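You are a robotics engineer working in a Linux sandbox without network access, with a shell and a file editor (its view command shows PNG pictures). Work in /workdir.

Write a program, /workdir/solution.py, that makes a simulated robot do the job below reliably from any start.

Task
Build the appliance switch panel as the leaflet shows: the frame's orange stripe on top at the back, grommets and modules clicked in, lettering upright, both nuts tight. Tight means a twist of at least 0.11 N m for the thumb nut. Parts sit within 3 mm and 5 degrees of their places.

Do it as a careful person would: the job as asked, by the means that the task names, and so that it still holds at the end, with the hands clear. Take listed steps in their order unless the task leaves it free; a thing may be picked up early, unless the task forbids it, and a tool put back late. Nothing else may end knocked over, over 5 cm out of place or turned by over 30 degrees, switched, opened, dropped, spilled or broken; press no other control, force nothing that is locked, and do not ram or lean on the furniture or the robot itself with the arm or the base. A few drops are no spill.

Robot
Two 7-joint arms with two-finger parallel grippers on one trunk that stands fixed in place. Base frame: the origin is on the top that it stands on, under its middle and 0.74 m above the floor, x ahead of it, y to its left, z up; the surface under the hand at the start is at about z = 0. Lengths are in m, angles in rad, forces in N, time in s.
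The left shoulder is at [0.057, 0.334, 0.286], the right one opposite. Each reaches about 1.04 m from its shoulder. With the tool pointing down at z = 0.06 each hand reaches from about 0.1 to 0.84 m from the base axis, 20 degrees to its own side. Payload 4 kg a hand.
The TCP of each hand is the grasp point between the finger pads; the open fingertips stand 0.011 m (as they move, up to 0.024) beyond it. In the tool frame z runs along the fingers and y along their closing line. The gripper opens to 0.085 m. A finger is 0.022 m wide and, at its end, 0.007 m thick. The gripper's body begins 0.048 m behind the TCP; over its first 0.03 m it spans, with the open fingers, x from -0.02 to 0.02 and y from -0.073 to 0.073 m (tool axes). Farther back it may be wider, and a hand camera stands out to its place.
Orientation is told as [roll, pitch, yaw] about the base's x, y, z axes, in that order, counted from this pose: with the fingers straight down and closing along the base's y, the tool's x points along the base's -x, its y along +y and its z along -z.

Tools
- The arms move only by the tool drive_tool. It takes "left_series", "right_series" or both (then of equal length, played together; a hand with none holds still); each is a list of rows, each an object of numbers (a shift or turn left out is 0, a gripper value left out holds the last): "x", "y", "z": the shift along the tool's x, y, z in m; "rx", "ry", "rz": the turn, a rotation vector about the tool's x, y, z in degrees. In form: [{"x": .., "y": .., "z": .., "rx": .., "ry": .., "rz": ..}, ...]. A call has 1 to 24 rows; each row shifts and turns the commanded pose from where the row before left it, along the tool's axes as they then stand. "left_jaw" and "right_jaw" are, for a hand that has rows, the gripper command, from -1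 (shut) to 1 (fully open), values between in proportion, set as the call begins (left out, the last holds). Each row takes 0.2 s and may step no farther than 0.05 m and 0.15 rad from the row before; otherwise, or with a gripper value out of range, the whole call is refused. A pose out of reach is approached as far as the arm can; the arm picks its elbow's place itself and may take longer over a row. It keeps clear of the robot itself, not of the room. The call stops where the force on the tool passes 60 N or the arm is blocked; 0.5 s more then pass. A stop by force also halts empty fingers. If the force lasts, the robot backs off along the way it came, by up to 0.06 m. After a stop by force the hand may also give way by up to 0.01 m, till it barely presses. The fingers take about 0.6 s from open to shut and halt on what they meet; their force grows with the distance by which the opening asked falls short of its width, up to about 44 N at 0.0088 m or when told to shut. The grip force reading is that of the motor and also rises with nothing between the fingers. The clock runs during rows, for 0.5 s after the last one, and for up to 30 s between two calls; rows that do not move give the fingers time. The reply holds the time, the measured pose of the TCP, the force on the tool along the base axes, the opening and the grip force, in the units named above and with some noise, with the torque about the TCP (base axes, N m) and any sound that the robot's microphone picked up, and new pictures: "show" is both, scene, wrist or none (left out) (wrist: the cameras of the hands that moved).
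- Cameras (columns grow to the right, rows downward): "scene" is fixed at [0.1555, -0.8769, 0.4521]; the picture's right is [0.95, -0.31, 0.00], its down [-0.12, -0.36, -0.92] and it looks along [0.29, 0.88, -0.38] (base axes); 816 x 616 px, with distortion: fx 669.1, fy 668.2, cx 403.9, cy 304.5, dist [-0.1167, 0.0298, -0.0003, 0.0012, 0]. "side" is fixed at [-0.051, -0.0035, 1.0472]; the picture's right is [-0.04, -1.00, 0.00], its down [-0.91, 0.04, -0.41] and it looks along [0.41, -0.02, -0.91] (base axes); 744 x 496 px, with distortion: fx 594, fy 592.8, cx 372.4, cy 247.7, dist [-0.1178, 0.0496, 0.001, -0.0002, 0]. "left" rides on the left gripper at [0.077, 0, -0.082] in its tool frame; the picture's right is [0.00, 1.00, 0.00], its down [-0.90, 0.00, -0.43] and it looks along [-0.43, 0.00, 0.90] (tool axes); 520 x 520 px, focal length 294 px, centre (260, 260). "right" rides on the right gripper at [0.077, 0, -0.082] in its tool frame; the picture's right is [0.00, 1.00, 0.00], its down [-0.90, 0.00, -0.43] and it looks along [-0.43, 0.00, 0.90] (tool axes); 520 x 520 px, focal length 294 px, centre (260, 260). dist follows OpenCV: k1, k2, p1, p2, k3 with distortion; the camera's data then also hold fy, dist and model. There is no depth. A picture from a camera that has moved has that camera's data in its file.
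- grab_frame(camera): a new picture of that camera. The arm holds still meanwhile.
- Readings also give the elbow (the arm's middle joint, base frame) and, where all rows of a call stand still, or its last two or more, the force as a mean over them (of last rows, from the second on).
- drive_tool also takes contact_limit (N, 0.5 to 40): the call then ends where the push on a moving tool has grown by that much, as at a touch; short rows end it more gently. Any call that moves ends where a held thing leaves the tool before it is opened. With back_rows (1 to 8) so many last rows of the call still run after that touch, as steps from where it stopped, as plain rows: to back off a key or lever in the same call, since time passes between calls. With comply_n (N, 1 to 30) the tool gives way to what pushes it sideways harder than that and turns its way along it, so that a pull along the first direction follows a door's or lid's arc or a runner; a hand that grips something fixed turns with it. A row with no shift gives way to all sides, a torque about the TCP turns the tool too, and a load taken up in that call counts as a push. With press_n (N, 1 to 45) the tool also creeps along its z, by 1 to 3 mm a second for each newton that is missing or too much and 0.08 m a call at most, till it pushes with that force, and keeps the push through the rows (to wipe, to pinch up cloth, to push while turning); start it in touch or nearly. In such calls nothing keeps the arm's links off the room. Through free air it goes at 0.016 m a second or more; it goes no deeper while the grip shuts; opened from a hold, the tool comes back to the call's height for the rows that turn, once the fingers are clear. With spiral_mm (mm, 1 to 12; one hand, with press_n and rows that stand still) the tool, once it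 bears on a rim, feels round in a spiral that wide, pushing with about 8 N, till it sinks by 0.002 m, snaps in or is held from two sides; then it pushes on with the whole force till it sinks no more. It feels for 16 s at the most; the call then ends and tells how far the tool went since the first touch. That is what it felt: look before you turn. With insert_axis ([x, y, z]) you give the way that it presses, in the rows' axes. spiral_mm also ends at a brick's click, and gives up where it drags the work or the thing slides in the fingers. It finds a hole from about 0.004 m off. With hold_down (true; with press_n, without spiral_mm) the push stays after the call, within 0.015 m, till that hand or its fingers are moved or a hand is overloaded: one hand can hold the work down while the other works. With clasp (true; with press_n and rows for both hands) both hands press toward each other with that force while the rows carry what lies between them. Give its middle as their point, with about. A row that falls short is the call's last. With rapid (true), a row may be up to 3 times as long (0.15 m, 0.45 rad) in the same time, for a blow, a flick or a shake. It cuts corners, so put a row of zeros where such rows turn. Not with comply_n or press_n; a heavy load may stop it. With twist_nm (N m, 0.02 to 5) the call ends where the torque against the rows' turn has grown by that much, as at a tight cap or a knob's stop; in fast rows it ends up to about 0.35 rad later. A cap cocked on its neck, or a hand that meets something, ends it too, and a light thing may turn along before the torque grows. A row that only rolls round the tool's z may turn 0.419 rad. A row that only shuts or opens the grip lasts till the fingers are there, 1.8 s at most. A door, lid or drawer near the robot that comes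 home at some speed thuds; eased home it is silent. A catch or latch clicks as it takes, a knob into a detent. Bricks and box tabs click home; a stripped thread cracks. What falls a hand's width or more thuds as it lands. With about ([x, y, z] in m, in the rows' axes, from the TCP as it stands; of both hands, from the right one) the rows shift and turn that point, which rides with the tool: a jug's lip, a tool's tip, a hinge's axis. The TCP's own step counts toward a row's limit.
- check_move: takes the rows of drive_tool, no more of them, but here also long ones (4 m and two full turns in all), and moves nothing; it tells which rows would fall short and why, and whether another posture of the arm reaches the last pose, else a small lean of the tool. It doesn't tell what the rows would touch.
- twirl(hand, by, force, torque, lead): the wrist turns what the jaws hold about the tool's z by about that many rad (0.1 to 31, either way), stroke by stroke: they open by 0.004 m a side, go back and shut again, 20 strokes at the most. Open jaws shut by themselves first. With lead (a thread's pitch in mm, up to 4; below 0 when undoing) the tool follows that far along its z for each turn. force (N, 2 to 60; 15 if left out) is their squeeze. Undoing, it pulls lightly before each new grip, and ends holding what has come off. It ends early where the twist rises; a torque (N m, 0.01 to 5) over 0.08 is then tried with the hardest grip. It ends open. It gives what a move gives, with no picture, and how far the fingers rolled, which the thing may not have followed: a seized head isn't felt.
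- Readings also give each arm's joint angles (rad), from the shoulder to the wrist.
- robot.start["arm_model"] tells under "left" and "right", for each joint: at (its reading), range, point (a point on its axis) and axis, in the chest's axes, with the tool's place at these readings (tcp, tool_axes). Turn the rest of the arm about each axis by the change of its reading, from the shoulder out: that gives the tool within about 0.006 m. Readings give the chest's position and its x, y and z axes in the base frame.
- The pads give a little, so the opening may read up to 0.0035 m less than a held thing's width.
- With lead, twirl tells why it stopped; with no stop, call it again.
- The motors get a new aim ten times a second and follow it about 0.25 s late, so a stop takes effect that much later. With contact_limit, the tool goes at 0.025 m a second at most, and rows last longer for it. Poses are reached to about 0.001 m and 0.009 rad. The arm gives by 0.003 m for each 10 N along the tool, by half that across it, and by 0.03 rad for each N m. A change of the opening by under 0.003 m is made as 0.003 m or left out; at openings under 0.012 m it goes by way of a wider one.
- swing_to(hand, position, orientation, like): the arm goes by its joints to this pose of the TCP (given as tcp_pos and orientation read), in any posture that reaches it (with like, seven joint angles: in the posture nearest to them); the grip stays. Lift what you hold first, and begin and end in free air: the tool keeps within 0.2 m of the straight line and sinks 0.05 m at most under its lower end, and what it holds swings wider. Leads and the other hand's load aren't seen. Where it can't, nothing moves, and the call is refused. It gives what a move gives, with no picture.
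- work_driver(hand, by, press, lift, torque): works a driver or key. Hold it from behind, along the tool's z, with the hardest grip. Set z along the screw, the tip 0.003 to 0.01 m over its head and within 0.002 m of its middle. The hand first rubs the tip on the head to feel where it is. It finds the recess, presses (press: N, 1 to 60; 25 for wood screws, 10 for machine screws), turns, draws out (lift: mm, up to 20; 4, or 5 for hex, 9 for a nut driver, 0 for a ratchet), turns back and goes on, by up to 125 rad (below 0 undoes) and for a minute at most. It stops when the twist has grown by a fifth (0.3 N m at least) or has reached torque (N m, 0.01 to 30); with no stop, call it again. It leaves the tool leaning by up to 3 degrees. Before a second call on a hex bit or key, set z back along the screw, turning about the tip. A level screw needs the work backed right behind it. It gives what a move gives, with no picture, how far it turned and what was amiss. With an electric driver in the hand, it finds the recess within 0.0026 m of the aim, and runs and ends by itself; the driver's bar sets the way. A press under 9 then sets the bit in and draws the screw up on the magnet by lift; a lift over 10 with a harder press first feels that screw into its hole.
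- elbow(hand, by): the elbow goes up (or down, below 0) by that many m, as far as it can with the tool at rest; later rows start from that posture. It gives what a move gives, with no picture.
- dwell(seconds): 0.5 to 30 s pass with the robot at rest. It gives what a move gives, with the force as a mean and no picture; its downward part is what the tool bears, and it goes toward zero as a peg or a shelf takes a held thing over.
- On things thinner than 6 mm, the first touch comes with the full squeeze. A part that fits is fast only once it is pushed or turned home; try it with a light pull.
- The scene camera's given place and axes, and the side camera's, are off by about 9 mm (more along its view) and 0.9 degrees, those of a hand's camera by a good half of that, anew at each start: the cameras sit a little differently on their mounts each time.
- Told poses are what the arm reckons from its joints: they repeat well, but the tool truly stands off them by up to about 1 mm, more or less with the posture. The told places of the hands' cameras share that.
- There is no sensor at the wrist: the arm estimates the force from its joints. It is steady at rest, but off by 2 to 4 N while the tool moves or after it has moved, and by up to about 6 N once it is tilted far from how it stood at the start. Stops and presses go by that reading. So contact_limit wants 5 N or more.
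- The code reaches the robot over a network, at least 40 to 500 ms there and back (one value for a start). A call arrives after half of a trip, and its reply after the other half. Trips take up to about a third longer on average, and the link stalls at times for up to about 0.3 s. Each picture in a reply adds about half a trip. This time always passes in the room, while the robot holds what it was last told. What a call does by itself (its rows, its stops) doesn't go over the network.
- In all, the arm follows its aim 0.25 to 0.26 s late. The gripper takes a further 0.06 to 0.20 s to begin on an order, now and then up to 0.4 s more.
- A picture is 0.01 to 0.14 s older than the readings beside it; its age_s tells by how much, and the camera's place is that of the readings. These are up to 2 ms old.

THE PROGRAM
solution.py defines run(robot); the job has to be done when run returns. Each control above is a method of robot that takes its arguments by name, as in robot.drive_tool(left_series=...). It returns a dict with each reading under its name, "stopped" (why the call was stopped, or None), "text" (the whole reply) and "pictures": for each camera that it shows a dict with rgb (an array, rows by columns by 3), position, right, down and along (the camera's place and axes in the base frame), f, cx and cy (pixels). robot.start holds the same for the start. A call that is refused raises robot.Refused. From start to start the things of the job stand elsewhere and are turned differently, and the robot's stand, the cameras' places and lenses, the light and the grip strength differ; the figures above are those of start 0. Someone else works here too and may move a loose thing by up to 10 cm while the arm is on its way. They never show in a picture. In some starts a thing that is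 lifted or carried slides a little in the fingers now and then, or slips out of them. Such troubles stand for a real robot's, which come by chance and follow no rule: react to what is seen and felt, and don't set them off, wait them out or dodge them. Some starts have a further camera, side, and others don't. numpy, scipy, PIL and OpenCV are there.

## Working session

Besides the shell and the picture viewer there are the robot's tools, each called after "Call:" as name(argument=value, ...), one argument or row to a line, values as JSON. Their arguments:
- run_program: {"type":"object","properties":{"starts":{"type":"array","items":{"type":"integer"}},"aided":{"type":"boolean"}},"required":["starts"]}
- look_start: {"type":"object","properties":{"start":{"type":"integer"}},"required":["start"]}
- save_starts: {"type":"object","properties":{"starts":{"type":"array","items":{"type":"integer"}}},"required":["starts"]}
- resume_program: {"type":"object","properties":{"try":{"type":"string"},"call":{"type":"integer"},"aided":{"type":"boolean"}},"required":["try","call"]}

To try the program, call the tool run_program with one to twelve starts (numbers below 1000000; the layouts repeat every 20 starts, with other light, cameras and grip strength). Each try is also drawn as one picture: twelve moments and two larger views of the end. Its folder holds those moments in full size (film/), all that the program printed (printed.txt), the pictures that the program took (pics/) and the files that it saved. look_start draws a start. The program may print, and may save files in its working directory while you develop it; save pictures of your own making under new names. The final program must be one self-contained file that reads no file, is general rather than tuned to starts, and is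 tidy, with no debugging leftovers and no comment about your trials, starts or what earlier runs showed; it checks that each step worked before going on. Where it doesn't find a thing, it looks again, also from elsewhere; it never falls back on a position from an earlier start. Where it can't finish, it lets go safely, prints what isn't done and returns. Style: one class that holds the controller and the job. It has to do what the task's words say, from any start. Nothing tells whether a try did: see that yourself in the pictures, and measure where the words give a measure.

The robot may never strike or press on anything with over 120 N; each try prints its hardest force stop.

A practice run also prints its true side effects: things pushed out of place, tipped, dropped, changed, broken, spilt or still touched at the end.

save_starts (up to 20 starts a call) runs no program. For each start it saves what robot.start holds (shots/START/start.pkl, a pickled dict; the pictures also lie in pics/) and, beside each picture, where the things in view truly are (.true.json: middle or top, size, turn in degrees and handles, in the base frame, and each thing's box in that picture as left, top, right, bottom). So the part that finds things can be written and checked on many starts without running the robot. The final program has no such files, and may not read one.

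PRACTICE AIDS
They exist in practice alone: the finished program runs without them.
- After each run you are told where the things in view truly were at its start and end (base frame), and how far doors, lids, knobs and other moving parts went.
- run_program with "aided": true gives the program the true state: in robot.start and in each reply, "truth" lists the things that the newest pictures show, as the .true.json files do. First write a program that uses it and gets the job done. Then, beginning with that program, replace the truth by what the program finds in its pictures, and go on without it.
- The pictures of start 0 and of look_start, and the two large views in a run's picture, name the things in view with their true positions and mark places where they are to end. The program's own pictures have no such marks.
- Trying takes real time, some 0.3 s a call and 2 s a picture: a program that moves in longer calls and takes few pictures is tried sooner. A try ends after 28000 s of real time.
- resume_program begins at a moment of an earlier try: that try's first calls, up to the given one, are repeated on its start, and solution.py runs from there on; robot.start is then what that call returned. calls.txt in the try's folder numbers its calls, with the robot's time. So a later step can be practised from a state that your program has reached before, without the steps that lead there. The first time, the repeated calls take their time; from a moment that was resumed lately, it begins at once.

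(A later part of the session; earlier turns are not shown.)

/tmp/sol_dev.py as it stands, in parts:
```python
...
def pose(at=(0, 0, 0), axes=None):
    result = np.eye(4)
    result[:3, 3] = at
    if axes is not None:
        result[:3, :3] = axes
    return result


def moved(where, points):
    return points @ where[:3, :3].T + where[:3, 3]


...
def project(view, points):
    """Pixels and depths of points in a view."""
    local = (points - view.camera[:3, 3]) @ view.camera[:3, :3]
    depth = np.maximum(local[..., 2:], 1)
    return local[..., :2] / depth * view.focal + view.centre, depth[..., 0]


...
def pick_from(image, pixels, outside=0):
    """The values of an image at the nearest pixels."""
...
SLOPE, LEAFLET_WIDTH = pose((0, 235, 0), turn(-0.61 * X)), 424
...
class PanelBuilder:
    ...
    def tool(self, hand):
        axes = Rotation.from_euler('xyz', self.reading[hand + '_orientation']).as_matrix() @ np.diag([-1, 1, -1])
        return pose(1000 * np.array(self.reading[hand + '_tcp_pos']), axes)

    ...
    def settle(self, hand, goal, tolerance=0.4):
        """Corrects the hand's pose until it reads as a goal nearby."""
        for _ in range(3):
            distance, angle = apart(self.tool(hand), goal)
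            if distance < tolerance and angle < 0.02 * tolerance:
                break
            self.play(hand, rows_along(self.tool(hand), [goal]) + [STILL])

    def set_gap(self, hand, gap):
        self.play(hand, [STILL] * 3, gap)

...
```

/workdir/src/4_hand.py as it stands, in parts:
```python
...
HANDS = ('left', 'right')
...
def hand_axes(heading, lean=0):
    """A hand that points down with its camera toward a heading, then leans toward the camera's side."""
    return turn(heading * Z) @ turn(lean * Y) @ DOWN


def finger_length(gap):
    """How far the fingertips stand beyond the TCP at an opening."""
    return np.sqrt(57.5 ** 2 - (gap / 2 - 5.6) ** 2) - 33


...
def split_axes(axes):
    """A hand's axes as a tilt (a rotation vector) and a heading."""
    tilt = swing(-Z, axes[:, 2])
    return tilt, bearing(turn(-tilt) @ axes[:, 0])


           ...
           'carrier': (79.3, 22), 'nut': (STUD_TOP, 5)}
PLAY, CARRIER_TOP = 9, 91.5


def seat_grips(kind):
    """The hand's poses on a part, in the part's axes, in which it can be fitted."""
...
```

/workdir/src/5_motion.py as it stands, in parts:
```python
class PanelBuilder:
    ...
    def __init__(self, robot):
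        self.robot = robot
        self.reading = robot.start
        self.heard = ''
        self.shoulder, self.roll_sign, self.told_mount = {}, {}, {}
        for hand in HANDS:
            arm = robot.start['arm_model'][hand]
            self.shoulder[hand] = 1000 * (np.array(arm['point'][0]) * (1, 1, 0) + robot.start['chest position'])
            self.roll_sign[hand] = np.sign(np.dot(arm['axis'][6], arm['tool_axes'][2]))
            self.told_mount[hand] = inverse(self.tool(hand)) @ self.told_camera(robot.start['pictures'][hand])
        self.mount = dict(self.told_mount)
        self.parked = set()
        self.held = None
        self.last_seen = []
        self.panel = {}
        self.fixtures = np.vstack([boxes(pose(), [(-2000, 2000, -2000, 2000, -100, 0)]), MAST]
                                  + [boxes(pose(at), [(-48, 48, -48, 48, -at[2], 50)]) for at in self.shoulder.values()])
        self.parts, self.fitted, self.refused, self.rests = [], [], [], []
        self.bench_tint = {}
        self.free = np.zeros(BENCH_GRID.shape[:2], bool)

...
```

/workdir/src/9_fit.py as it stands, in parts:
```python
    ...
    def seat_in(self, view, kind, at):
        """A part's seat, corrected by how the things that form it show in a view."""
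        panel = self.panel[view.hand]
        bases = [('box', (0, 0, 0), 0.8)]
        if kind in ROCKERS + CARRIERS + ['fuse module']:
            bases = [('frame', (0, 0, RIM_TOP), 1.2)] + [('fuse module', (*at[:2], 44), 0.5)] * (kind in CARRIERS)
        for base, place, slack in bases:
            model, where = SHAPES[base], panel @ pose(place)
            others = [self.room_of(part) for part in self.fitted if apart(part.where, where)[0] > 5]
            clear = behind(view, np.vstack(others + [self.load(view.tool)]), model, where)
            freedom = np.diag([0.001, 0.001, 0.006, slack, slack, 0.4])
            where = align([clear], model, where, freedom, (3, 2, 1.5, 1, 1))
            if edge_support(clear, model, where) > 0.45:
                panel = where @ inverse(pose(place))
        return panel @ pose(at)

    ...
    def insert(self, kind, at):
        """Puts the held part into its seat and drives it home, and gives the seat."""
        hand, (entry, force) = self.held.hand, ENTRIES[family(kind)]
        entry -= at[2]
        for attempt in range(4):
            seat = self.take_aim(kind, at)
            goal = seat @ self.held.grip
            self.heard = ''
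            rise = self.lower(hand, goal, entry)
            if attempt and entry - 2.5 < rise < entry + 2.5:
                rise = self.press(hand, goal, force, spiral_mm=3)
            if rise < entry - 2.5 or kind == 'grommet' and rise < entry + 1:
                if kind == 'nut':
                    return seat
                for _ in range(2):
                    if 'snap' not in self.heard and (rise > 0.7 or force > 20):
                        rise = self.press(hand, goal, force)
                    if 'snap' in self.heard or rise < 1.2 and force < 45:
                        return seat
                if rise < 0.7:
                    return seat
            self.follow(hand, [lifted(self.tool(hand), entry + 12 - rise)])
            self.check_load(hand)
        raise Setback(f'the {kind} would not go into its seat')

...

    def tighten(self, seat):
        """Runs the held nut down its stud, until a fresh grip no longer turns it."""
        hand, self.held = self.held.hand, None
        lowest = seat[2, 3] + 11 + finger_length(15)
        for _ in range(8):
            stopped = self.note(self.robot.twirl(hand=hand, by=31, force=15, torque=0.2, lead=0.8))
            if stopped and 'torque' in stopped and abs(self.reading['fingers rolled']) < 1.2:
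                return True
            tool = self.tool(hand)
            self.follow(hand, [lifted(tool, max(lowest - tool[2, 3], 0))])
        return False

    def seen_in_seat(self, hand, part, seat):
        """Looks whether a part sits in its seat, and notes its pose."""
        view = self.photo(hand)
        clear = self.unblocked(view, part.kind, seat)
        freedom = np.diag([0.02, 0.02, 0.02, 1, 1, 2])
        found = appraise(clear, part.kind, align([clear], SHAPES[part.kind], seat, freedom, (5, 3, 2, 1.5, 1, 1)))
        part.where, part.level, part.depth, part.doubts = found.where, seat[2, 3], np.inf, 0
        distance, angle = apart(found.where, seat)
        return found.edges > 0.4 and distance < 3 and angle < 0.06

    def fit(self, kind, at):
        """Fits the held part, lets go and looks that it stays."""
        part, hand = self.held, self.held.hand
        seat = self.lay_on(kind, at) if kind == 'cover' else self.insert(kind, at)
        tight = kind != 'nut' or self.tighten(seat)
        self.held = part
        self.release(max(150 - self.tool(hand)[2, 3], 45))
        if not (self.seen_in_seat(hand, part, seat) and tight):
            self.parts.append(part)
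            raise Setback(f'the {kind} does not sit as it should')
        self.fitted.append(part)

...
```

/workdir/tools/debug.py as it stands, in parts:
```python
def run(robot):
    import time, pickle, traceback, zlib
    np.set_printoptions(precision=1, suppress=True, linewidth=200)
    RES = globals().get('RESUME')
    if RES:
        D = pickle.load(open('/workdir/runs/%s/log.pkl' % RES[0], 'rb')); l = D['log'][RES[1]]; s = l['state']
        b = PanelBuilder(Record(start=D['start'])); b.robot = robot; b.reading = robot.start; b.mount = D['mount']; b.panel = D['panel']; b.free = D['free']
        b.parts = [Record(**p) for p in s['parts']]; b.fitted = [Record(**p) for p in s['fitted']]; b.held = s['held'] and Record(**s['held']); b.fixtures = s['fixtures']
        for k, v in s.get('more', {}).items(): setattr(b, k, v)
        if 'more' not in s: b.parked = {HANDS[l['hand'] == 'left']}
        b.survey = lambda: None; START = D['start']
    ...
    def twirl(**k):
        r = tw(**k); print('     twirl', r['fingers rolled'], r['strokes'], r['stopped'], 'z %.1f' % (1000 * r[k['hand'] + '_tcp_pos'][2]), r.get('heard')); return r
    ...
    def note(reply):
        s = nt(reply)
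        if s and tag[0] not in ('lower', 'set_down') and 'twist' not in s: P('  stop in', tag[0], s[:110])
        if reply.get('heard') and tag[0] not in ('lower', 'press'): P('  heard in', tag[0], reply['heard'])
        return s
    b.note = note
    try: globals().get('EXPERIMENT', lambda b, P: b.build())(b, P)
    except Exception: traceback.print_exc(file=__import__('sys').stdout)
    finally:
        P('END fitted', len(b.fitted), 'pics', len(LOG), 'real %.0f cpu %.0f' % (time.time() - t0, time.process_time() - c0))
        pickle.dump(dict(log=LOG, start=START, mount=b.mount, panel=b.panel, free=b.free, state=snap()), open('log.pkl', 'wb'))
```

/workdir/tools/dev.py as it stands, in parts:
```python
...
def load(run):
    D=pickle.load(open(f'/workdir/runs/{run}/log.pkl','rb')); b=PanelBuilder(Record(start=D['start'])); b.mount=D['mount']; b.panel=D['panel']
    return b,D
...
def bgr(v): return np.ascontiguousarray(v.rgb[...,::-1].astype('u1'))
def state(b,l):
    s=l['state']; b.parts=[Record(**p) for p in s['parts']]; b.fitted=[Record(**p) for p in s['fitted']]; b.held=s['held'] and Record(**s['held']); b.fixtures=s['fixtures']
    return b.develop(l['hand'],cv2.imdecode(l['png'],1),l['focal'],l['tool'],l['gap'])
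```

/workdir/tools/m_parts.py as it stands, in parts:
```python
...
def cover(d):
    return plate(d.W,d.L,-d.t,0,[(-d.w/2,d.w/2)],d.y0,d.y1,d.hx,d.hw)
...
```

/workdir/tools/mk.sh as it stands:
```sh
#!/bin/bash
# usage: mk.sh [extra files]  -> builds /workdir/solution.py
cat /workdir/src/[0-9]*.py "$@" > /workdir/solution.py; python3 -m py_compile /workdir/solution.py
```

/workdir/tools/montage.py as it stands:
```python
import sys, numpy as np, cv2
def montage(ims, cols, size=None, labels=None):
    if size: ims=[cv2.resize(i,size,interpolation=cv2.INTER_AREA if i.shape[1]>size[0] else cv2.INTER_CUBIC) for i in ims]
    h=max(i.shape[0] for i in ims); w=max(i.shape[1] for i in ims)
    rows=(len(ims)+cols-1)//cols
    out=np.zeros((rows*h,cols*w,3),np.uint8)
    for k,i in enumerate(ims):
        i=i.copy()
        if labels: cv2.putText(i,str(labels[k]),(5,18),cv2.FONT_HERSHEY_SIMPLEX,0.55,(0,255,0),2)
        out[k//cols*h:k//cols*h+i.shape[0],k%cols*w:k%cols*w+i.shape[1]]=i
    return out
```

View /workdir/view/a.png

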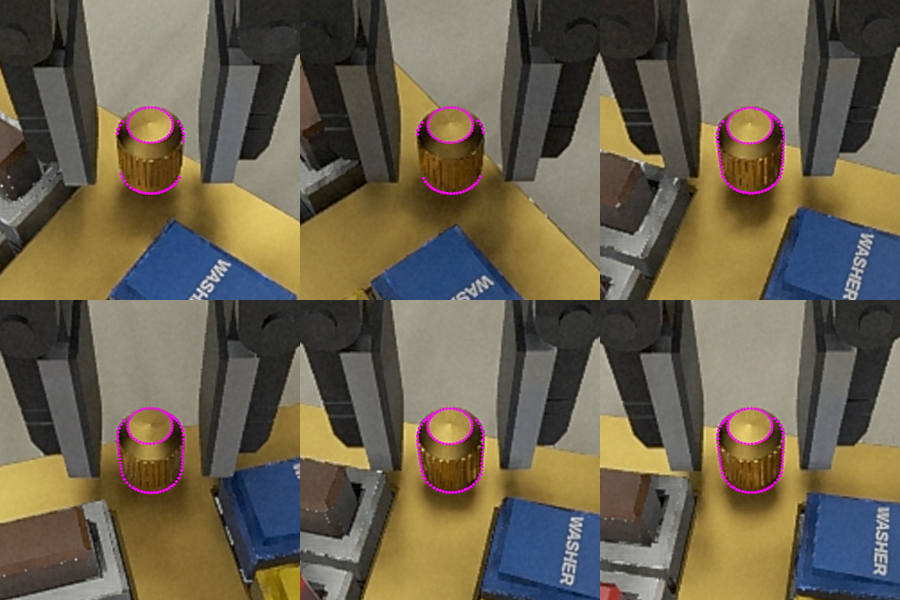

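```bash
cd /workdir; sed 's/stopped in row.*//' runs/011_start1/printed.txt | sed -n '1,136p' | grep -v "check \|PLAN\|picked" | cut -c1-120
```

```text
 127 SURVEY 17 pics, panel [365.1  59.   -0.5] [365.3  59.7  -0.1] missing {} real 186
 142   inhand [ 0.1 -0.2  0. ] [ 0.3  0.5 -0. ] e0.87 #18
 142   seat [-0.3  0.1  0.5] [-0.  0. -0.]
 152   lower rise 1.4 [0.1 0. ]  
 153   press {} rise -1.3 [0.3 0.5] snap None
 158   SEATED [ 0.  -0.2 -0.2] [0.  0.6 0. ] #19
 176   inhand [ 0.7 -0.2  0.4] [-0.  -0.4  0. ] e0.87 #21
 176   seat [-0.3  0.2  0.2] [ 0. -0.  0.]
 185   lower rise 2.3 [-0.1  0.3]  
 187   press {} rise 0.5 [0.2 0.6] snap None
 191   SEATED [-0.3 -0.2  0.3] [-0.1  0.8  0. ] #22
 217   inhand [ 0.   0.2 -0.4] [ 0.  -0.2  0.3] e0.62 #24
 217   seat [0.1 0.1 0.1] [0.  0.  0.1]
 224   lower rise -0.2 [ 0.2 -0.3]  None
 228   SEATED [ 1.   0.3 -0.5] [ 0.1 -0.1  0.4] #25
 244   inhand [-0.  -0.3  0.1] [-0.3  0.5 -0. ] e0.82 #27
 244   seat [ 0.9 -0.1 -0.8] [0.  0.  0.3]
 252   lower rise 3.2 [ 0.5 -0.1]  
 254   press {} rise 2.0 [0.6 0. ] snap None
 258   SEATED [-0.4  0.6  1.6] [ 0.1 -0.1  0.1] #28
 273   inhand [-0.3  0.2 -1. ] [-0.1  0.4 -0.2] e0.83 #30
 280   set down yellow rocker@[411 272]^0.1
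 297   inhand [ 0.1  0.1 -0.4] [-0.  -0.2 -0.1] e0.83 #32
 304   set down yellow rocker@[395 -85]^1.0
 324   inhand [ 0.8 -0.4  0.3] [-0.3 -0.2  0.1] e0.81 #34
 324   seat [ 0.7 -0.1 -0.9] [0.  0.  0.3]
 332   lower rise 15.1 [0.  0.5]  
 334   press {} rise 1.5 [ 0.3 -0.1] snap None
 338   SEATED [-0.2  0.7  1.7] [-0.   0.3 -0.1] #35
 358   inhand [ 0.7 -0.4 -0.4] [-0.4 -0.2  0.1] e0.83 #37
 364   set down green rocker@[430 230]^1.0
 381   inhand [ 0.2 -0.4 -0.2] [-0.2  0.5  0. ] e0.77 #39
 381   seat [ 0.8  0.3 -0.6] [0.  0.  0.1]
 389   lower rise 16.1 [0.2 0.6]  
 391   press {} rise 1.7 [ 0.2 -0.2] snap None
 395   SEATED [ 0.1 -0.   1.5] [ 0.3 -0.1 -0.1] #40
 412   inhand [-0.8 -0.3  0.1] [-0.1  0.6 -0.1] e0.78 #42
 412   seat [ 0.6 -0.2 -0.5] [0.  0.  0.1]
 420   lower rise 2.6 [ 0.4 -0.4]  
 422   press {} rise 1.2 [ 0.3 -0.5] snap None
 426   SEATED [-1.1  0.3  0.9] [ 0.3  0.9 -0.1] #43
 441   inhand [-0.7  0.2  0.5] [0.1 0.1 0.2] e0.78 #45
 441   seat [ 0.9  0.3 -0.3] [0.  0.  0.1]
 449   lower rise 2.3 [-0.4  0.2]  
 451   press {} rise 1.0 [-0.2 -0.2] snap None
 455   SEATED [0.1 0.5 1.1] [-0.2  0.4  0.3] #46
 471   inhand [ 0.2 -0.2  0. ] [-0.4  0.4  0.1] e0.73 #48
 471   seat [ 0.9  0.2 -0.4] [-0.  0.  0.]
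 479   lower rise 2.2 [ 0.1 -0.2]  
 481   press {} rise 0.7 [-0.   0.1] snap None
 485   SEATED [0.3 0.4 1.2] [-0.  -0.1 -0.1] #49
 502   inhand [-0.1 -0.1 -0.2] [0.2 1.1 0.3] e0.75 #51
 509   set down fuse module@[430 230]^1.0
 525   inhand [ 0.4 -0.   0.4] [ 0.3 -0.1  0.1] e0.77 #53
 525   seat [ 0.7  0.2 -0.3] [-0.  0. -0.]
 532   lower rise 2.3 [-0.5 -0.4]  
 534   press {} rise 1.0 [-0.2 -0.7] snap None
 539   SEATED [ 0.3 -0.5  1.1] [0.2 0.4 0.1] #54
 561   inhand [-0.   0.1 -1. ] [-0.3  0.7 -0.1] e0.90 #56
 568   set down fuse module@[360 230]^1.0
 590   inhand [-0.7 -0.2 -0.4] [-0.1  0.2  0. ] e0.71 #58
 590   seat [ 0.9  0.2 -0.2] [-0.   0.  -0.1]
 598   lower rise 2.5 [-0.3 -0.3]  
 599   press {} rise 0.0 [-0.2 -0.4] snap None
 604   SEATED [-0.2 -0.3  0.8] [ 0.2 -0.7 -0. ] #59
 618   inhand [ 0.3  0.1 -0.9] [-0.1 -0.1  0.1] e0.65 #61
 618   seat [ 0.6  0.1 -0.3] [-0.  -0.   0.1]
 625   lower rise 17.2 [0.2 0.1]  
 627   inhand [ 0.2 -0.  -0.3] [-0.1  0.1  0.1] e0.65 #62
 627   seat [ 0.4  0.1 -0.3] [ 0.  -0.   0.1]
 634   lower rise 17.7 [-0.6 -0.2]  
 638   stop in press 
 638   press {'spiral_mm': 3} rise -0.2 [-1.9  0.7]  
 640   press {} rise -0.2 [-1.8  0.5]  None
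 643   SEATED [-0.2  1.3  1.6] [-0.9 -1.  -0.1] #63
 669   inhand [-1.  -0.2 -0.4] [-0.1  0.1  0. ] e0.75 #65
 669   seat [ 0.2 -1.2 -0.2] [-0. -0.  0.]
 676   lower rise 17.3 [-0.3  0.1]  
 678   inhand [-0.  -0.2  0.1] [-0.1  0.   0. ] e0.77 #66
 678   seat [ 0.1 -1.1 -0.1] [-0. -0.  0.]
 685   lower rise -0.2 [-0.5 -0.5]  None
 687   press {} rise -0.2 [-0.6 -0.6]  None
 691   SEATED [ 0.4 -0.5  0.9] [ 0.1  1.4 -0.2] #67
 717   inhand [-0.7 -0.   0.2] [0.1 0.6 0. ] e0.72 #69
 717   seat [ 0.4 -1.3 -0.2] [-0.   0.  -0.1]
 724   lower rise 0.1 [-0.5 -0.4]  None
 726   press {} rise -0.1 [-0.3 -0.6]  None
 730   SEATED [ 0.2 -0.2  0.9] [0.1 1.  0.1] #70
 745   inhand [-0.1  0.3 -0.3] [ 0.3 -0.3 -0.1] e0.82 #72
 745   seat [ 0.8 -1.3 -0.3] [ 0.   0.  -0.1]
 752   lower rise 17.3 [-0.3 -0.2]  
 754   inhand [-0.1 -0.1 -0.2] [-0.1  0.4 -0. ] e0.79 #73
 754   seat [ 0.8 -1.4 -0.3] [0. 0. 0.]
 761   lower rise -0.3 [0.3 0.1]  None
 763   press {} rise -0.3 [ 0.3 -0.1]  None
 767   SEATED [-0.3  0.1  1.1] [ 0.3 -1.4 -0.6] #74
```

```bash
cd /workdir; export OMP_NUM_THREADS=1
python3 - <<'E'
p='src/9_fit.py'; s=open(p).read()
s=s.replace("np.diag([0.001, 0.001, 0.006, slack, slack, 0.4])","np.diag([0.001, 0.001, 0.006, slack, slack, 0.1])")
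a=s.index("    def tighten(self"); b=s.index("    def seen_in_seat")
s=s[:a]+'''    def tighten(self, seat):
        """Runs the held nut down its stud, until a fresh grip no longer turns it and it shows on the cover."""
        nut, self.held = self.held, None
        hand = nut.hand
        for angle in [3] + [12] * 9:
            stopped = self.note(self.robot.twirl(hand=hand, by=angle, force=15, torque=NUT_TORQUE, lead=0.8))
            firm = 'torque' in (stopped or '') and abs(self.reading['fingers rolled']) < 0.5
            self.set_gap(hand, nut.width + 8)
            axes = hand_axes(split_axes(self.tool(hand)[:3, :3])[1])
            self.settle(hand, pose((*seat[:2, 3], self.panel[hand][2, 3] + NUT_GRIP + finger_length(nut.width)), axes))
            if firm and self.seen_in_seat(hand, nut, seat):
                self.held = nut
                return
        raise RuntimeError('a nut would not run down its stud')

'''+s[b:]
s=s.replace("""        tight = kind != 'nut' or self.tighten(seat)
        self.held = part
""","""        if kind == 'nut':
            self.tighten(seat)
""")
s=s.replace("if not (self.seen_in_seat(hand, part, seat) and tight):","if not self.seen_in_seat(hand, part, seat) and kind != 'nut':")
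open(p,'w').write(s)
p='src/4_hand.py'; s=open(p).read()
s=s.replace("PLAY, CARRIER_TOP = 9, 91.5\n","PLAY, CARRIER_TOP = 9, 91.5\n# The height of the fingertips while they turn a nut, just clear of the modules, and the twist that it gets, in N m.\nNUT_GRIP, NUT_TORQUE = 82.5, 0.2\n")
open(p,'w').write(s)
E
tools/mk.sh tools/debug.py
```

```text
(no output)
```

Call:
run_program(
  starts=[9,7],
)

```text
start 9: the program ran to its end; ended at 103 s after 44 calls; force stops 0; side effects: none; picture: runs/013_start9/film.png
truly, at the start (base frame, m): grid frame middle [0.446, -0.294, 0.018], turned -51.0 degrees; brown fuse carrier middle [0.339, 0.104, 0.016], turned -170.0 degrees; red fuse carrier middle [-0.075, 0.093, 0.016], turned -101.0 degrees; brown fuse carrier middle [0.214, 0.035, 0.016], turned 3.0 degrees; red fuse carrier middle [0.208, 0.315, 0.016], turned -23.0 degrees; brass cover plate middle [0.562, -0.138, 0.017], turned -45.0 degrees; cable grommet middle [0.375, -0.188, 0.009], turned 167.0 degrees; cable grommet middle [0.324, -0.225, 0.009], turned -57.0 degrees; blue rocker module middle [0.265, 0.238, 0.012], turned -147.0 degrees; fuse module middle [0.102, 0.041, 0.012], turned -57.0 degrees; yellow rocker module middle [0.012, 0.195, 0.02], turned -37.0 degrees; fuse module middle [0.13, 0.114, 0.018], turned -44.0 degrees; green rocker module middle [0.283, 0.137, 0.012], turned -104.0 degrees; fuse module middle [0.097, 0.165, 0.012], turned 126.0 degrees; black rocker module middle [0.149, 0.199, 0.02], turned -35.0 degrees; fuse module middle [0.033, 0.111, 0.012], turned 95.0 degrees
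truly, at the end (base frame, m): grid frame middle [0.446, -0.294, 0.018], turned -51.0 degrees; brown fuse carrier middle [0.339, 0.104, 0.016], turned -170.0 degrees; red fuse carrier middle [-0.075, 0.093, 0.016], turned -101.0 degrees; brown fuse carrier middle [0.214, 0.035, 0.016], turned 3.0 degrees; red fuse carrier middle [0.208, 0.315, 0.016], turned -23.0 degrees; brass cover plate middle [0.562, -0.138, 0.017], turned -45.0 degrees; cable grommet middle [0.375, -0.188, 0.009], turned 167.0 degrees; cable grommet middle [0.324, -0.225, 0.009], turned -57.0 degrees; blue rocker module middle [0.265, 0.238, 0.012], turned -147.0 degrees; fuse module middle [0.102, 0.041, 0.012], turned -57.0 degrees; yellow rocker module middle [0.012, 0.195, 0.02], turned -37.0 degrees; fuse module middle [0.13, 0.114, 0.018], turned -44.0 degrees; green rocker module middle [0.283, 0.137, 0.012], turned -104.0 degrees; fuse module middle [0.097, 0.165, 0.012], turned 126.0 degrees; black rocker module middle [0.149, 0.199, 0.02], turned -35.0 degrees; fuse module middle [0.033, 0.111, 0.012], turned 95.0 degrees
  59   check look left hand would fall short: row 5 (row 5: joint 1, 7 at its end (1 is at the shoulder); short by 0.015 m and 0.105 rad; another posture of the arm rea
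Traceback (most recent call last):
  File "solution.py", line 1638, in run
    try: globals().get('EXPERIMENT', lambda b, P: b.build())(b, P)
         ~~~~~~~~~~~~~~~~~~~~~~~~~~~~~~~~~~~~~~~~~~~~~~~~~~~^^^^^^
  File "solution.py", line 1638, in <lambda>
    try: globals().get('EXPERIMENT', lambda b, P: b.build())(b, P)
                                                  ~~~~~~~^^
  File "solution.py", line 1561, in build
    self.survey()
    ~~~~~~~~~~~^^
  File "solution.py", line 1594, in g
    try: r = f(*a, **k)
             ~^^^^^^^^^
  File "solution.py", line 1088, in survey
    self.search(lambda: not any(map(self.missing, KEY_PAINT)))
    ~~~~~~~~~~~^^^^^^^^^^^^^^^^^^^^^^^^^^^^^^^^^^^^^^^^^^^^^^^
  File "solution.py", line 1122, in search
    view = self.look(hand, target, distance, along + np.array(headings))
  File "solution.py", line 1594, in g
    try: r = f(*a, **k)
             ~^^^^^^^^^
  File "solution.py", line 1010, in look
    if self.travel(hand, where, WIDEST):
       ~~~~~~~~~~~^^^^^^^^^^^^^^^^^^^^^
  File "solution.py", line 911, in travel
    arrived = self.cross(hand, goal, gap)
  File "solution.py", line 919, in cross
    if fresh_posture and not self.straighten(hand):
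                             ~~~~~~~~~~~~~~~^^^^^^
  File "solution.py", line 1594, in g
    try: r = f(*a, **k)
             ~^^^^^^^^^
  File "solution.py", line 939, in straighten
    like = self.first_joints[hand][:6] + [0]
           ^^^^^^^^^^^^^^^^^
AttributeError: 'PanelBuilder' object has no attribute 'first_joints'
 103 END fitted 0 pics 12 real 150 cpu 76

start 7: the program ran to its end; ended at 1238 s after 642 calls; force stops 0; side effects: none; picture: runs/013_start7/film.png
truly, at the start (base frame, m): grid frame middle [0.221, -0.329, 0.017], turned -72.0 degrees; brown fuse carrier middle [0.493, 0.029, 0.016], turned 31.0 degrees; red fuse carrier middle [0.087, -0.001, 0.016], turned -20.0 degrees; brown fuse carrier middle [0.444, -0.008, 0.016], turned -20.0 degrees; red fuse carrier middle [0.248, 0.329, 0.016], turned -31.0 degrees; brass cover plate middle [0.437, -0.291, 0.017], turned -90.0 degrees; cable grommet middle [0.161, -0.024, 0.009], turned 102.0 degrees; cable grommet middle [0.29, -0.184, 0.009], turned -105.0 degrees; blue rocker module middle [0.479, 0.156, 0.02], turned -121.0 degrees; fuse module middle [0.3, 0.119, 0.012], turned 152.0 degrees; yellow rocker module middle [0.428, 0.321, 0.012], turned 160.0 degrees; fuse module middle [0.313, 0.201, 0.012], turned 63.0 degrees; green rocker module middle [0.406, 0.11, 0.02], turned -85.0 degrees; fuse module middle [0.428, 0.215, 0.012], turned 4.0 degrees; black rocker module middle [0.533, 0.25, 0.012], turned -63.0 degrees; fuse module middle [0.199, 0.233, 0.012], turned 116.0 degrees
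truly, at the end (base frame, m): grid frame middle [0.316, -0.041, 0.062], turned -90.0 degrees; brown fuse carrier middle [0.284, -0.002, 0.076], turned -92.0 degrees; red fuse carrier middle [0.284, -0.028, 0.076], turned -91.0 degrees; brown fuse carrier middle [0.284, -0.054, 0.076], turned 90.0 degrees; red fuse carrier middle [0.284, -0.079, 0.076], turned -90.0 degrees; brass cover plate middle [0.316, -0.04, 0.067], turned -90.0 degrees; cable grommet middle [0.315, -0.014, 0.024], turned -162.0 degrees; cable grommet middle [0.315, -0.066, 0.024], turned 137.0 degrees; blue rocker module middle [0.347, -0.002, 0.064], turned -90.0 degrees; fuse module middle [0.285, -0.08, 0.062], turned 90.0 degrees; yellow rocker module middle [0.347, -0.028, 0.064], turned -90.0 degrees; fuse module middle [0.285, -0.002, 0.062], turned 90.0 degrees; green rocker module middle [0.347, -0.054, 0.064], turned -90.0 degrees; fuse module middle [0.285, -0.028, 0.062], turned 90.0 degrees; black rocker module middle [0.347, -0.08, 0.064], turned -90.0 degrees; fuse module middle [0.285, -0.054, 0.062], turned 90.0 degrees
. 0.] e0.78 #69
 663   seat [-0.5 -1.2 -0. ] [-0. -0. -0.]
 669   lower rise -0.4 [-0.2 -0.4]  None
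 671   press {} rise -0.5 [-0.2 -0.6]  None
 674   SEATED [ 0.5 -0.3 -0.4] [-0.3  1.5  0.5] #70
 674 PLAN brown carrier brown carrier@[444  -8]^1.0 left direct cost 0.0 lean 0
 687   picked gap 23.9 moved 0.2 #71
 692   inhand [-0.1  0.1  0.1] [-0.1 -0.1 -0.1] e0.64 #72
 692   seat [-0. -1. -0.] [-0.   0.  -0.1]
 698   lower rise 0.1 [-0.2  0.1]  None
 700   press {} rise 0.1 [-0.1 -0.1]  None
 704   SEATED [-0.5 -0.2  0.3] [ 0.2 -2.   0. ] #73
 704 PLAN red carrier red carrier@[248 329]^1.0 right direct cost 3.4 lean 0
 723   picked gap 23.9 moved 1.1 #74
 728   inhand [-0.1  0.  -0.1] [0.  0.1 0.1] e0.85 #75
 728   seat [ 0.2 -1.  -0. ] [-0.  0.  0.]
 736   lower rise 0.1 [-0.2  0.6]  None
 738   press {} rise -0.1 [0.  0.9]  None
 741   SEATED [ 0.8  0.3 -0.4] [-0.  -0.3  0.1] #76
 741 PLAN cover cover@[ 439 -291]^1.0 right direct cost 0.0 lean 0
 752   picked gap 26.0 moved 2.0 #77
 756   inhand [0.2 0.  1. ] [-0.2  0.1  0.1] e0.69 #78
 756   seat [-0.5  0.2  0. ] [ 0. -0.  0.]
 763   SEATED [ 0.2  0.5 -0.7] [-0.   0.2 -0.3] #79
 763 PLAN nut nut@[ 488 -130]^1.0 right direct cost 0.0 lean 0
 776   picked gap 15.6 moved 1.0 #80
 780   inhand [0.3 0.  0. ] [0.  0.5 0. ] e0.91 #81
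 780   seat [-0.1 -0.   0. ] [ 0. -0. -0.]
 786   lower rise 5.2 [0.1 1.1]  stopped in row 1 (right hand):
     twirl 3.002 2 None z 108.4 None
     twirl 12.008 5 None z 105.7 None
     twirl 12.008 6 None z 105.0 None
     twirl 11.554 7 the twist at the wrist rose to the torque asked for z 103.8 None
     twirl 0.035 2 the twist at the wrist rose to the torque asked for z 107.3 None
 998   SEATED [-0.7 -0.  -0.2] [ 0.1 -0.1  0. ] #82
1000   SEATED [-0.3 -0.  -0.2] [-0.2 -0.5 -0. ] #83
1000 PLAN nut nut@[496  73]^1.0 right direct cost 0.0 lean 0
1013   picked gap 15.2 moved 0.6 #84
1018   inhand [0.7 0.  0. ] [ 0.1 -0.2  0. ] e0.84 #85
1018   seat [0.3 0.  0. ] [-0.  0.  0.]
1024   lower rise 4.0 [ 0.1 -0.2]  stopped in row 1 (right hand):
     twirl 3.002 2 None z 107.5 None
     twirl 12.008 6 None z 105.5 None
     twirl 12.008 6 None z 104.9 None
     twirl 11.275 6 the twist at the wrist rose to the torque asked for z 104.8 None
     twirl 0.017 2 the twist at the wrist rose to the torque asked for z 107.3 None
1232   SEATED [-0.1 -0.5  0.5] [ 0.  -0.5 -0. ] #86
1235   SEATED [0.3 0.1 0.1] [ 0.1 -0.5  0. ] #87
The panel is built.
1238 END fitted 18 pics 88 real 1479 cpu 99
```

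```bash
cd /workdir; sed 's/stopped in row.*//' runs/013_start7/printed.txt | head -150 | grep -v "check \|seat \[" | cut -c1-120
```

```text
 126 SURVEY 18 pics, panel [315.  -39.9  -0.5] [314.7 -40.2  -0.3] missing {} real 159
 126 PLAN grommet grommet@[160 -23]^1.0 right direct cost 0.2 lean 0
 142   picked gap 26.0 moved 0.6 #18
 146   inhand [-0.6  0.  -0. ] [-0.   0.7  0. ] e0.85 #19
 155   lower rise 0.4 [ 0.2 -0.1] snap 
 158   SEATED [-0.8 -0.  -1.9] [-0.   0.2  0. ] #20
 158 PLAN grommet grommet@[ 290 -184]^1.0 left direct cost 0.7 lean 0
 176   picked gap 26.0 moved 0.1 #21
 182   inhand [ 0.9  0.1 -0.2] [ 0.  -0.1  0. ] e0.89 #22
 190   lower rise 1.8 [-0.1 -0. ]  
 192   press {} rise -1.9 [ 0. -0.] snap None
 196   SEATED [-0.5 -0.1 -0.6] [0. 0. 0.] #23
 196 PLAN frame frame@[ 220 -332]^1.0 left direct cost 1.4 lean 8
 208   picked gap 55.3 moved 3.0 #24
 211   inhand [ 0.1  0.5 -1.1] [0.6 0.  0.2] e0.60 #25
 220   lower rise -0.1 [0.1 0.5]  None
 223   SEATED [-0.2 -0.1 -0.5] [0.1 0.  0.2] #26
 223 PLAN blue rocker blue rocker@[479 157]^1.0 left direct cost 0.0 lean 0
 234   picked gap 34.0 moved 0.6 #27
 236   inhand [0.4 0.  0.1] [ 0.  -0.3 -0.1] e0.81 #28
 244   lower rise 2.2 [ 0.7 -0.5]  
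 246   press {} rise 0.9 [ 0.6 -0.8] snap None
 250   SEATED [0.1 0.3 0.7] [-0.1  0.4  0.3] #29
 250 PLAN yellow rocker yellow rocker@[409 329]^0.1 left STAGE cost 9.5 lean 30
 261   picked gap 42.0 moved 1.1 #30
 270   inhand [-0.1  0.1 -0.3] [ 0.1 -0.2  0.2] e0.76 #31
 276   set down yellow rocker@[360 265]^1.0
 276 PLAN yellow rocker yellow rocker@[360 265]^1.0 left direct cost 0.0 lean 0
 289   picked gap 34.0 moved 0.5 #32
 295   inhand [-0.3  0.3  0.3] [ 0.3 -0.1 -0.1] e0.79 #33
 302   lower rise 14.3 [0.7 0.3]  
 304   press {} rise 0.4 [0.5 0.4] snap None
 308   SEATED [-0.   1.2  1.3] [-0.1  0.4  0.1] #34
 308 PLAN green rocker green rocker@[406 109]^1.0 left direct cost 0.0 lean 0
 318   picked gap 34.0 moved 0.5 #35
 322   inhand [-0.1  0.1  0.1] [0.3 0.  0.1] e0.81 #36
 329   lower rise 7.5 [-0.2  0.5]  
 330   press {} rise 0.6 [-0.   0.3] snap None
 334   SEATED [-0.6  0.6  0.8] [-0.   0.5 -0.1] #37
 334 PLAN black rocker black rocker@[542 233]^0.1 left STAGE cost 9.0 lean 40
 344   picked gap 42.0 moved 0.1 #38
 348   inhand [ 0.4 -0.  -0.3] [-0.  -0.6  0. ] e0.81 #39
 354   set down black rocker@[465 125]^1.0
 354 PLAN black rocker black rocker@[465 125]^1.0 left direct cost 0.0 lean 0
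 366   picked gap 34.0 moved 0.7 #40
 369   inhand [-0.2  0.  -0. ] [ 0.1 -0.   0. ] e0.76 #41
 377   lower rise 2.2 [-0.1  0.2]  
 378   press {} rise 1.1 [-0.2  0. ] snap None
 383   SEATED [-0.2 -0.3  0.9] [0.1 0.4 0.1] #42
 383 PLAN fuse module fuse module@[320 217]^0.1 left STAGE cost 9.0 lean 30
 397   picked gap 42.0 moved 0.5 #43
 402   inhand [ 0.4 -0.  -0.3] [-0.   0.6  0. ] e0.79 #44
 408   set down fuse module@[395 125]^1.0
 408 PLAN fuse module fuse module@[395 125]^1.0 left direct cost 0.0 lean 0
 420   picked gap 34.0 moved 1.3 #45
 423   inhand [-1.2 -0.1  0.1] [-0.   0.5  0.1] e0.80 #46
 431   lower rise 2.3 [-0.5  0.1]  
 432   press {} rise -0.0 [-0.2 -0. ] snap None
 436   SEATED [-0.5 -0.2  0.6] [ 0.   0.4 -0. ] #47
 436 PLAN fuse module fuse module@[446 216]^0.1 left STAGE cost 9.2 lean 20
 451   picked gap 42.0 moved 0.2 #48
 456   inhand [-0.2  0.  -0.2] [ 0.1  0.3 -0.1] e0.83 #49
 462   set down fuse module@[395 125]^1.0
 462 PLAN fuse module fuse module@[395 125]^1.0 left direct cost 0.0 lean 0
 474   picked gap 34.0 moved 0.1 #50
 477   inhand [-1.2 -0.1  0.2] [-0.   0.4  0.1] e0.79 #51
 484   lower rise 2.4 [-0.2 -0.8]  
 486   press {} rise 0.1 [ 0.2 -1. ] snap None
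 490   SEATED [0.5 0.1 0.5] [0.1 0.2 0. ] #52
 490 PLAN fuse module fuse module@[190 250]^0.1 left STAGE cost 9.3 lean 30
 503   picked gap 42.0 moved 0.8 #53
 511   inhand [-0.3 -0.  -0.4] [0.1 0.2 0. ] e0.82 #54
 517   set down fuse module@[395 125]^1.0
 517 PLAN fuse module fuse module@[395 125]^1.0 left direct cost 0.0 lean 0
 529   picked gap 34.0 moved 1.1 #55
 532   inhand [-1.3  0.1 -0.2] [ 0.1  0.3 -0. ] e0.86 #56
 540   lower rise 1.0 [-0.2  0.2]  
 542   press {} rise -0.4 [-0.2  0.4] snap None
 546   SEATED [-0.3 -0.1  0.7] [-0.1  0.3 -0.3] #57
 546 PLAN fuse module fuse module@[284 128]^0.1 left STAGE cost 12.1 lean 20
 559   picked gap 42.0 moved 0.4 #58
 568   inhand [-0.1  0.  -0.4] [ 0.3 -0.4 -0.3] e0.75 #59
 574   set down fuse module@[395 125]^1.0
 574 PLAN fuse module fuse module@[395 125]^1.0 left direct cost 0.0 lean 0
 582   picked gap 34.0 moved 0.5 #60
 586   inhand [-0.5 -0.2  0.1] [-0.3  0.3 -0.2] e0.68 #61
 593   lower rise 2.2 [-0.  -0.1]  
 595   press {} rise 0.8 [-0.   0.1] snap None
 599   SEATED [-0.6 -0.1  0.5] [-0.   0.5  0.2] #62
 599 PLAN brown carrier brown carrier@[493  29]^1.0 left direct cost 0.0 lean 0
 609   picked gap 23.9 moved 0.5 #63
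 614   inhand [-0. -0. -0.] [ 0.  -0.1  0. ] e0.69 #64
 620   lower rise 17.8 [-0.7 -0.7]  
 623   inhand [-0.  0. -0.] [0. 0. 0.] e0.70 #65
 629   lower rise 17.1 [0.5 0.2]  
 633   stop in press 
 633   press {'spiral_mm': 3} rise -0.6 [-0.3  1.1]  
 634   press {} rise -0.6 [-0.2  0.8]  None
 638   SEATED [ 0.1 -0.3 -0.2] [ 0.  -1.1 -0.4] #66
 638 PLAN red carrier red carrier@[86 -1]^1.0 left direct cost 0.0 lean 1
 650   picked gap 23.9 moved 0.7 #67
 654   inhand [ 0.5 -0.2  0.1] [-0.1 -0.1  0.1] e0.80 #68
 660   lower rise 17.0 [-0.4  0.3]  
 663   inhand [-0.1  0.   0.1] [0. 0. 0.] e0.78 #69
 669   lower rise -0.4 [-0.2 -0.4]  None
 671   press {} rise -0.5 [-0.2 -0.6]  None
 674   SEATED [ 0.5 -0.3 -0.4] [-0.3  1.5  0.5] #70
 674 PLAN brown carrier brown carrier@[444  -8]^1.0 left direct cost 0.0 lean 0
 687   picked gap 23.9 moved 0.2 #71
 692   inhand [-0.1  0.1  0.1] [-0.1 -0.1 -0.1] e0.64 #72
 698   lower rise 0.1 [-0.2  0.1]  None
 700   press {} rise 0.1 [-0.1 -0.1]  None
 704   SEATED [-0.5 -0.2  0.3] [ 0.2 -2.   0. ] #73
 704 PLAN red carrier red carrier@[248 329]^1.0 right direct cost 3.4 lean 0
 723   picked gap 23.9 moved 1.1 #74
 728   inhand [-0.1  0.  -0.1] [0.  0.1 0.1] e0.85 #75
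 736   lower rise 0.1 [-0.2  0.6]  None
 738   press {} rise -0.1 [0.  0.9]  None
 741   SEATED [ 0.8  0.3 -0.4] [-0.  -0.3  0.1] #76
 741 PLAN cover cover@[ 439 -291]^1.0 right direct cost 0.0 lean 0
 752   picked gap 26.0 moved 2.0 #77
 756   inhand [0.2 0.  1. ] [-0.2  0.1  0.1] e0.69 #78
 763   SEATED [ 0.2  0.5 -0.7] [-0.   0.2 -0.3] #79
 763 PLAN nut nut@[ 488 -130]^1.0 right direct cost 0.0 lean 0
 776   picked gap 15.6 moved 1.0 #80
 780   inhand [0.3 0.  0. ] [0.  0.5 0. ] e0.91 #81
 786   lower rise 5.2 [0.1 1.1]  
     twirl 3.002 2 None z 108.4 None
     twirl 12.008 5 None z 105.7 None
     twirl 12.008 6 None z 105.0 None
     twirl 11.554 7 the twist at the wrist rose to the torque asked for z 103.8 None
```

View /workdir/runs/013_start7/film.png

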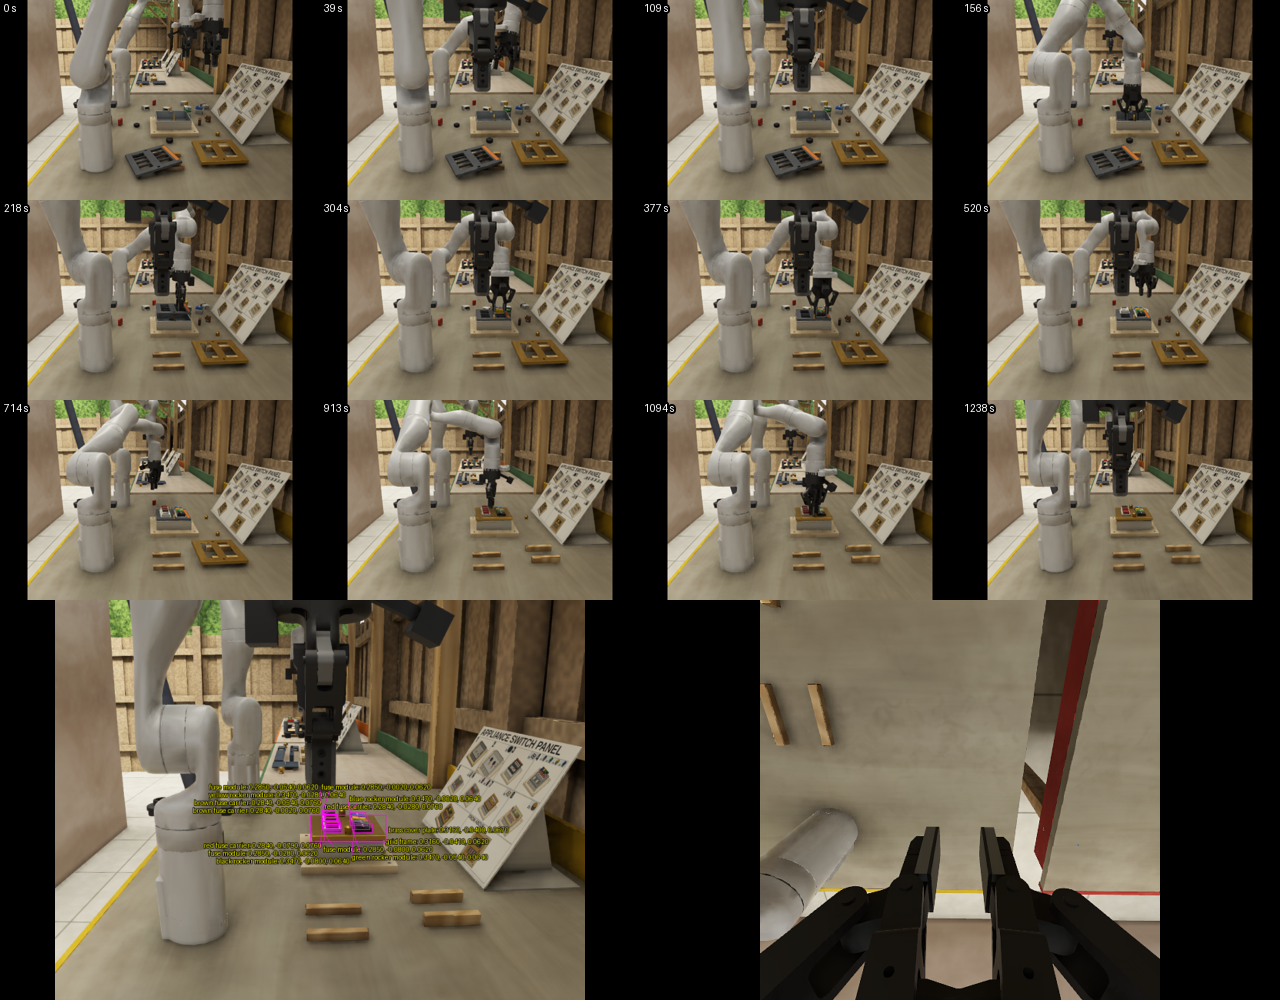

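```bash
cd /workdir; export OMP_NUM_THREADS=1
python3 - <<'E'
p='src/5_motion.py'; s=open(p).read()
s=s.replace("""        self.shoulder, self.roll_sign, self.told_mount = {}, {}, {}
""","""        self.shoulder, self.roll_sign, self.told_mount = {}, {}, {}
        self.first_joints = {hand: list(robot.start[hand + '_joint angles']) for hand in HANDS}
""")
open(p,'w').write(s)
p='src/9_fit.py'; s=open(p).read()
s=s.replace("lead=0.8","lead=0.4")
open(p,'w').write(s)
E
sed -i 's/NUT_GRIP, NUT_TORQUE = 82.5/NUT_GRIP, NUT_TORQUE = 83/' src/4_hand.py
grep -n first_joints src/*; ls shots shots/3 shots/3/pics; cat shots/3/pics/*scene*.true.json | head -c 900
```

```text
src/5_motion.py:11:        self.first_joints = {hand: list(robot.start[hand + '_joint angles']) for hand in HANDS}
src/5_motion.py:193:        like = self.first_joints[hand][:6] + [0]
shots:
0
1
10
11
12
13
14
15
16
17
18
19
2
3
4
5
6
7
8
9

shots/3:
pics
start.pkl

shots/3/pics:
000_left.json
000_left.png
000_left.true.json
000_right.json
000_right.png
000_right.true.json
000_scene.json
000_scene.png
000_scene.true.json
000_side.json
000_side.png
000_side.true.json
{"time_s": 0.0, "things": [{"name": "grid frame", "centre": [0.226, -0.289, 0.018], "size": [0.137, 0.137, 0.008], "yaw": -89.0, "tilt": 0, "foot_top_z": [0.014, 0.022], "box": [346, 437, 487, 538]}, {"name": "brown fuse carrier", "centre": [0.488, 0.343, 0.016], "size": [0.012, 0.024, 0.031], "yaw": -74.0, "tilt": 0, "foot_top_z": [0.0, 0.031], "box": [513, 244, 527, 262]}, {"name": "red fuse carrier", "centre": [0.197, 0.405, 0.016], "size": [0.012, 0.024, 0.031], "yaw": 9.0, "tilt": 0, "foot_top_z": [0.0, 0.031], "box": [366, 239, 374, 257]}, {"name": "brown fuse carrier", "centre": [0.531, 0.234, 0.016], "size": [0.012, 0.024, 0.031], "yaw": -56.0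, "tilt": 0, "foot_top_z": [0.0, 0.031], "box": [550, 265, 564, 285]}, {"name": "red fuse carrier", "centre": [0.449, 0.059, 0.016], "size": [0.012, 0.024, 0.031], "yaw": 19.0, "tilt": 0, "foot_top_z": [0.0, 0.031], "box": [529, 311, 543, 33
```

```bash
cd /workdir; export OMP_NUM_THREADS=1
cat > /tmp/lf.py <<'E'
exec(open('/workdir/tools/dev.py').read())
ims=[];lab=[]
for run in ('011_start1','013_start7','013_start9'):
    b,D=load(run); best=None
    for l in D['log'][:18]:
        if l['hand'] not in b.panel: continue
        v=state(b,l); S=b.panel[v.hand]@SLOPE
        g=np.stack(np.meshgrid(np.arange(-260,260,0.8),0,np.arange(300,0,-0.8),indexing='ij'),3)[:,0].transpose(1,0,2)
        px,d=project(v,moved(S,g)); ok=(~pick_from(v.hidden,px,True))&(d>1)
        if best is None or ok.mean()>best[0]: best=(ok.mean(),cv2.remap(bgr(v),px.astype('f4'),None,cv2.INTER_CUBIC))
    ims.append(best[1])
cv2.imwrite('view/a.png',np.vstack(ims))
import PIL.Image
ims=[]
for s in range(20):
    im=cv2.imread(f'shots/{s}/pics/000_scene.png'); ims.append(cv2.resize(im,None,fx=0.4,fy=0.4,interpolation=cv2.INTER_AREA)[:220,:300])
print([i.shape for i in ims])
E
python3 /tmp/lf.py
```

```text
[(220, 300, 3), (220, 300, 3), (220, 300, 3), (220, 300, 3), (220, 300, 3), (220, 300, 3), (220, 300, 3), (220, 300, 3), (220, 300, 3), (220, 300, 3), (220, 300, 3), (220, 300, 3), (220, 300, 3), (220, 300, 3), (220, 300, 3), (220, 300, 3), (220, 300, 3), (220, 300, 3), (220, 300, 3), (220, 300, 3)]
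```

View /workdir/view/a.png

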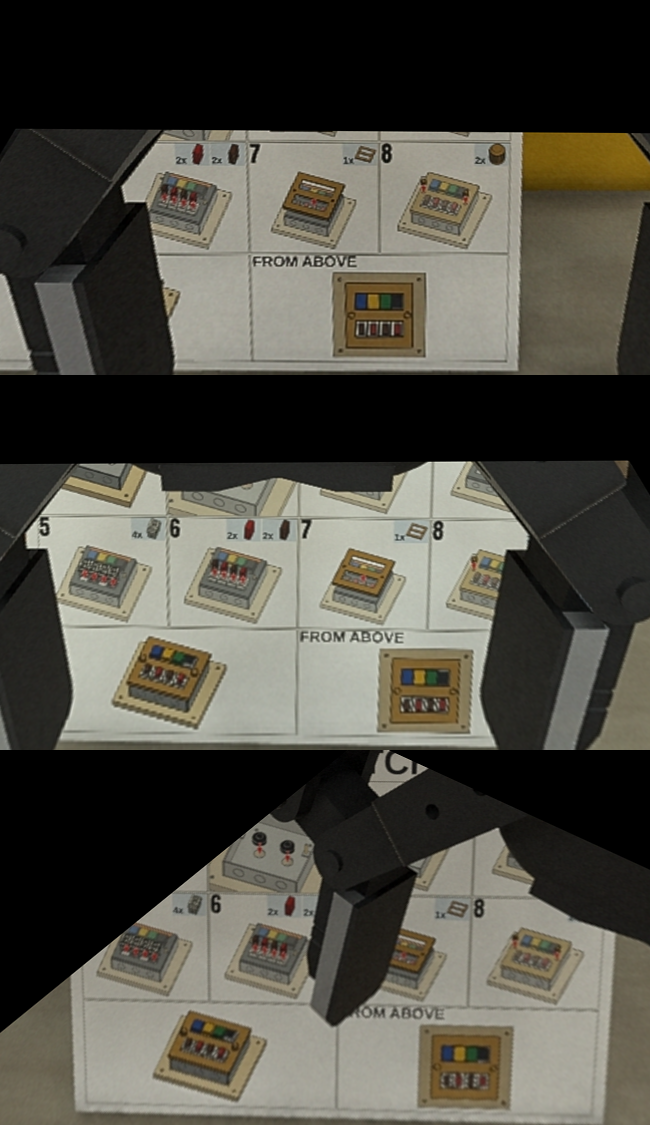

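```bash
cd /workdir; export OMP_NUM_THREADS=1
python3 - <<'E'
p='tools/debug.py'; s=open(p).read()
s=s.replace("""    np.set_printoptions(precision=1""","""    import sys; OUT = sys.stdout; sys.stdout = open('dbg.txt', 'w', buffering=1)
    np.set_printoptions(precision=1""")
s=s.replace("""        pickle.dump(dict(log=LOG""","""        sys.stdout = OUT; print('fitted', len(b.fitted))
        pickle.dump(dict(log=LOG""")
open(p,'w').write(s)
E
cat > tools/brief.sh <<'E'
#!/bin/bash
# odd lines of the debug logs of a run number
for d in /workdir/runs/$1_*; do echo "== $d"; sed 's/stopped in row[^:]*://' $d/dbg.txt | grep -v "check \|seat \[\|PLAN\|picked\|inhand\|lower rise\|press \|  SEATED\|set down\|twirl" | cut -c1-${2:-170} | head -${3:-30}; done
E
chmod +x tools/brief.sh; tools/mk.sh tools/debug.py
```

```text
(no output)
```

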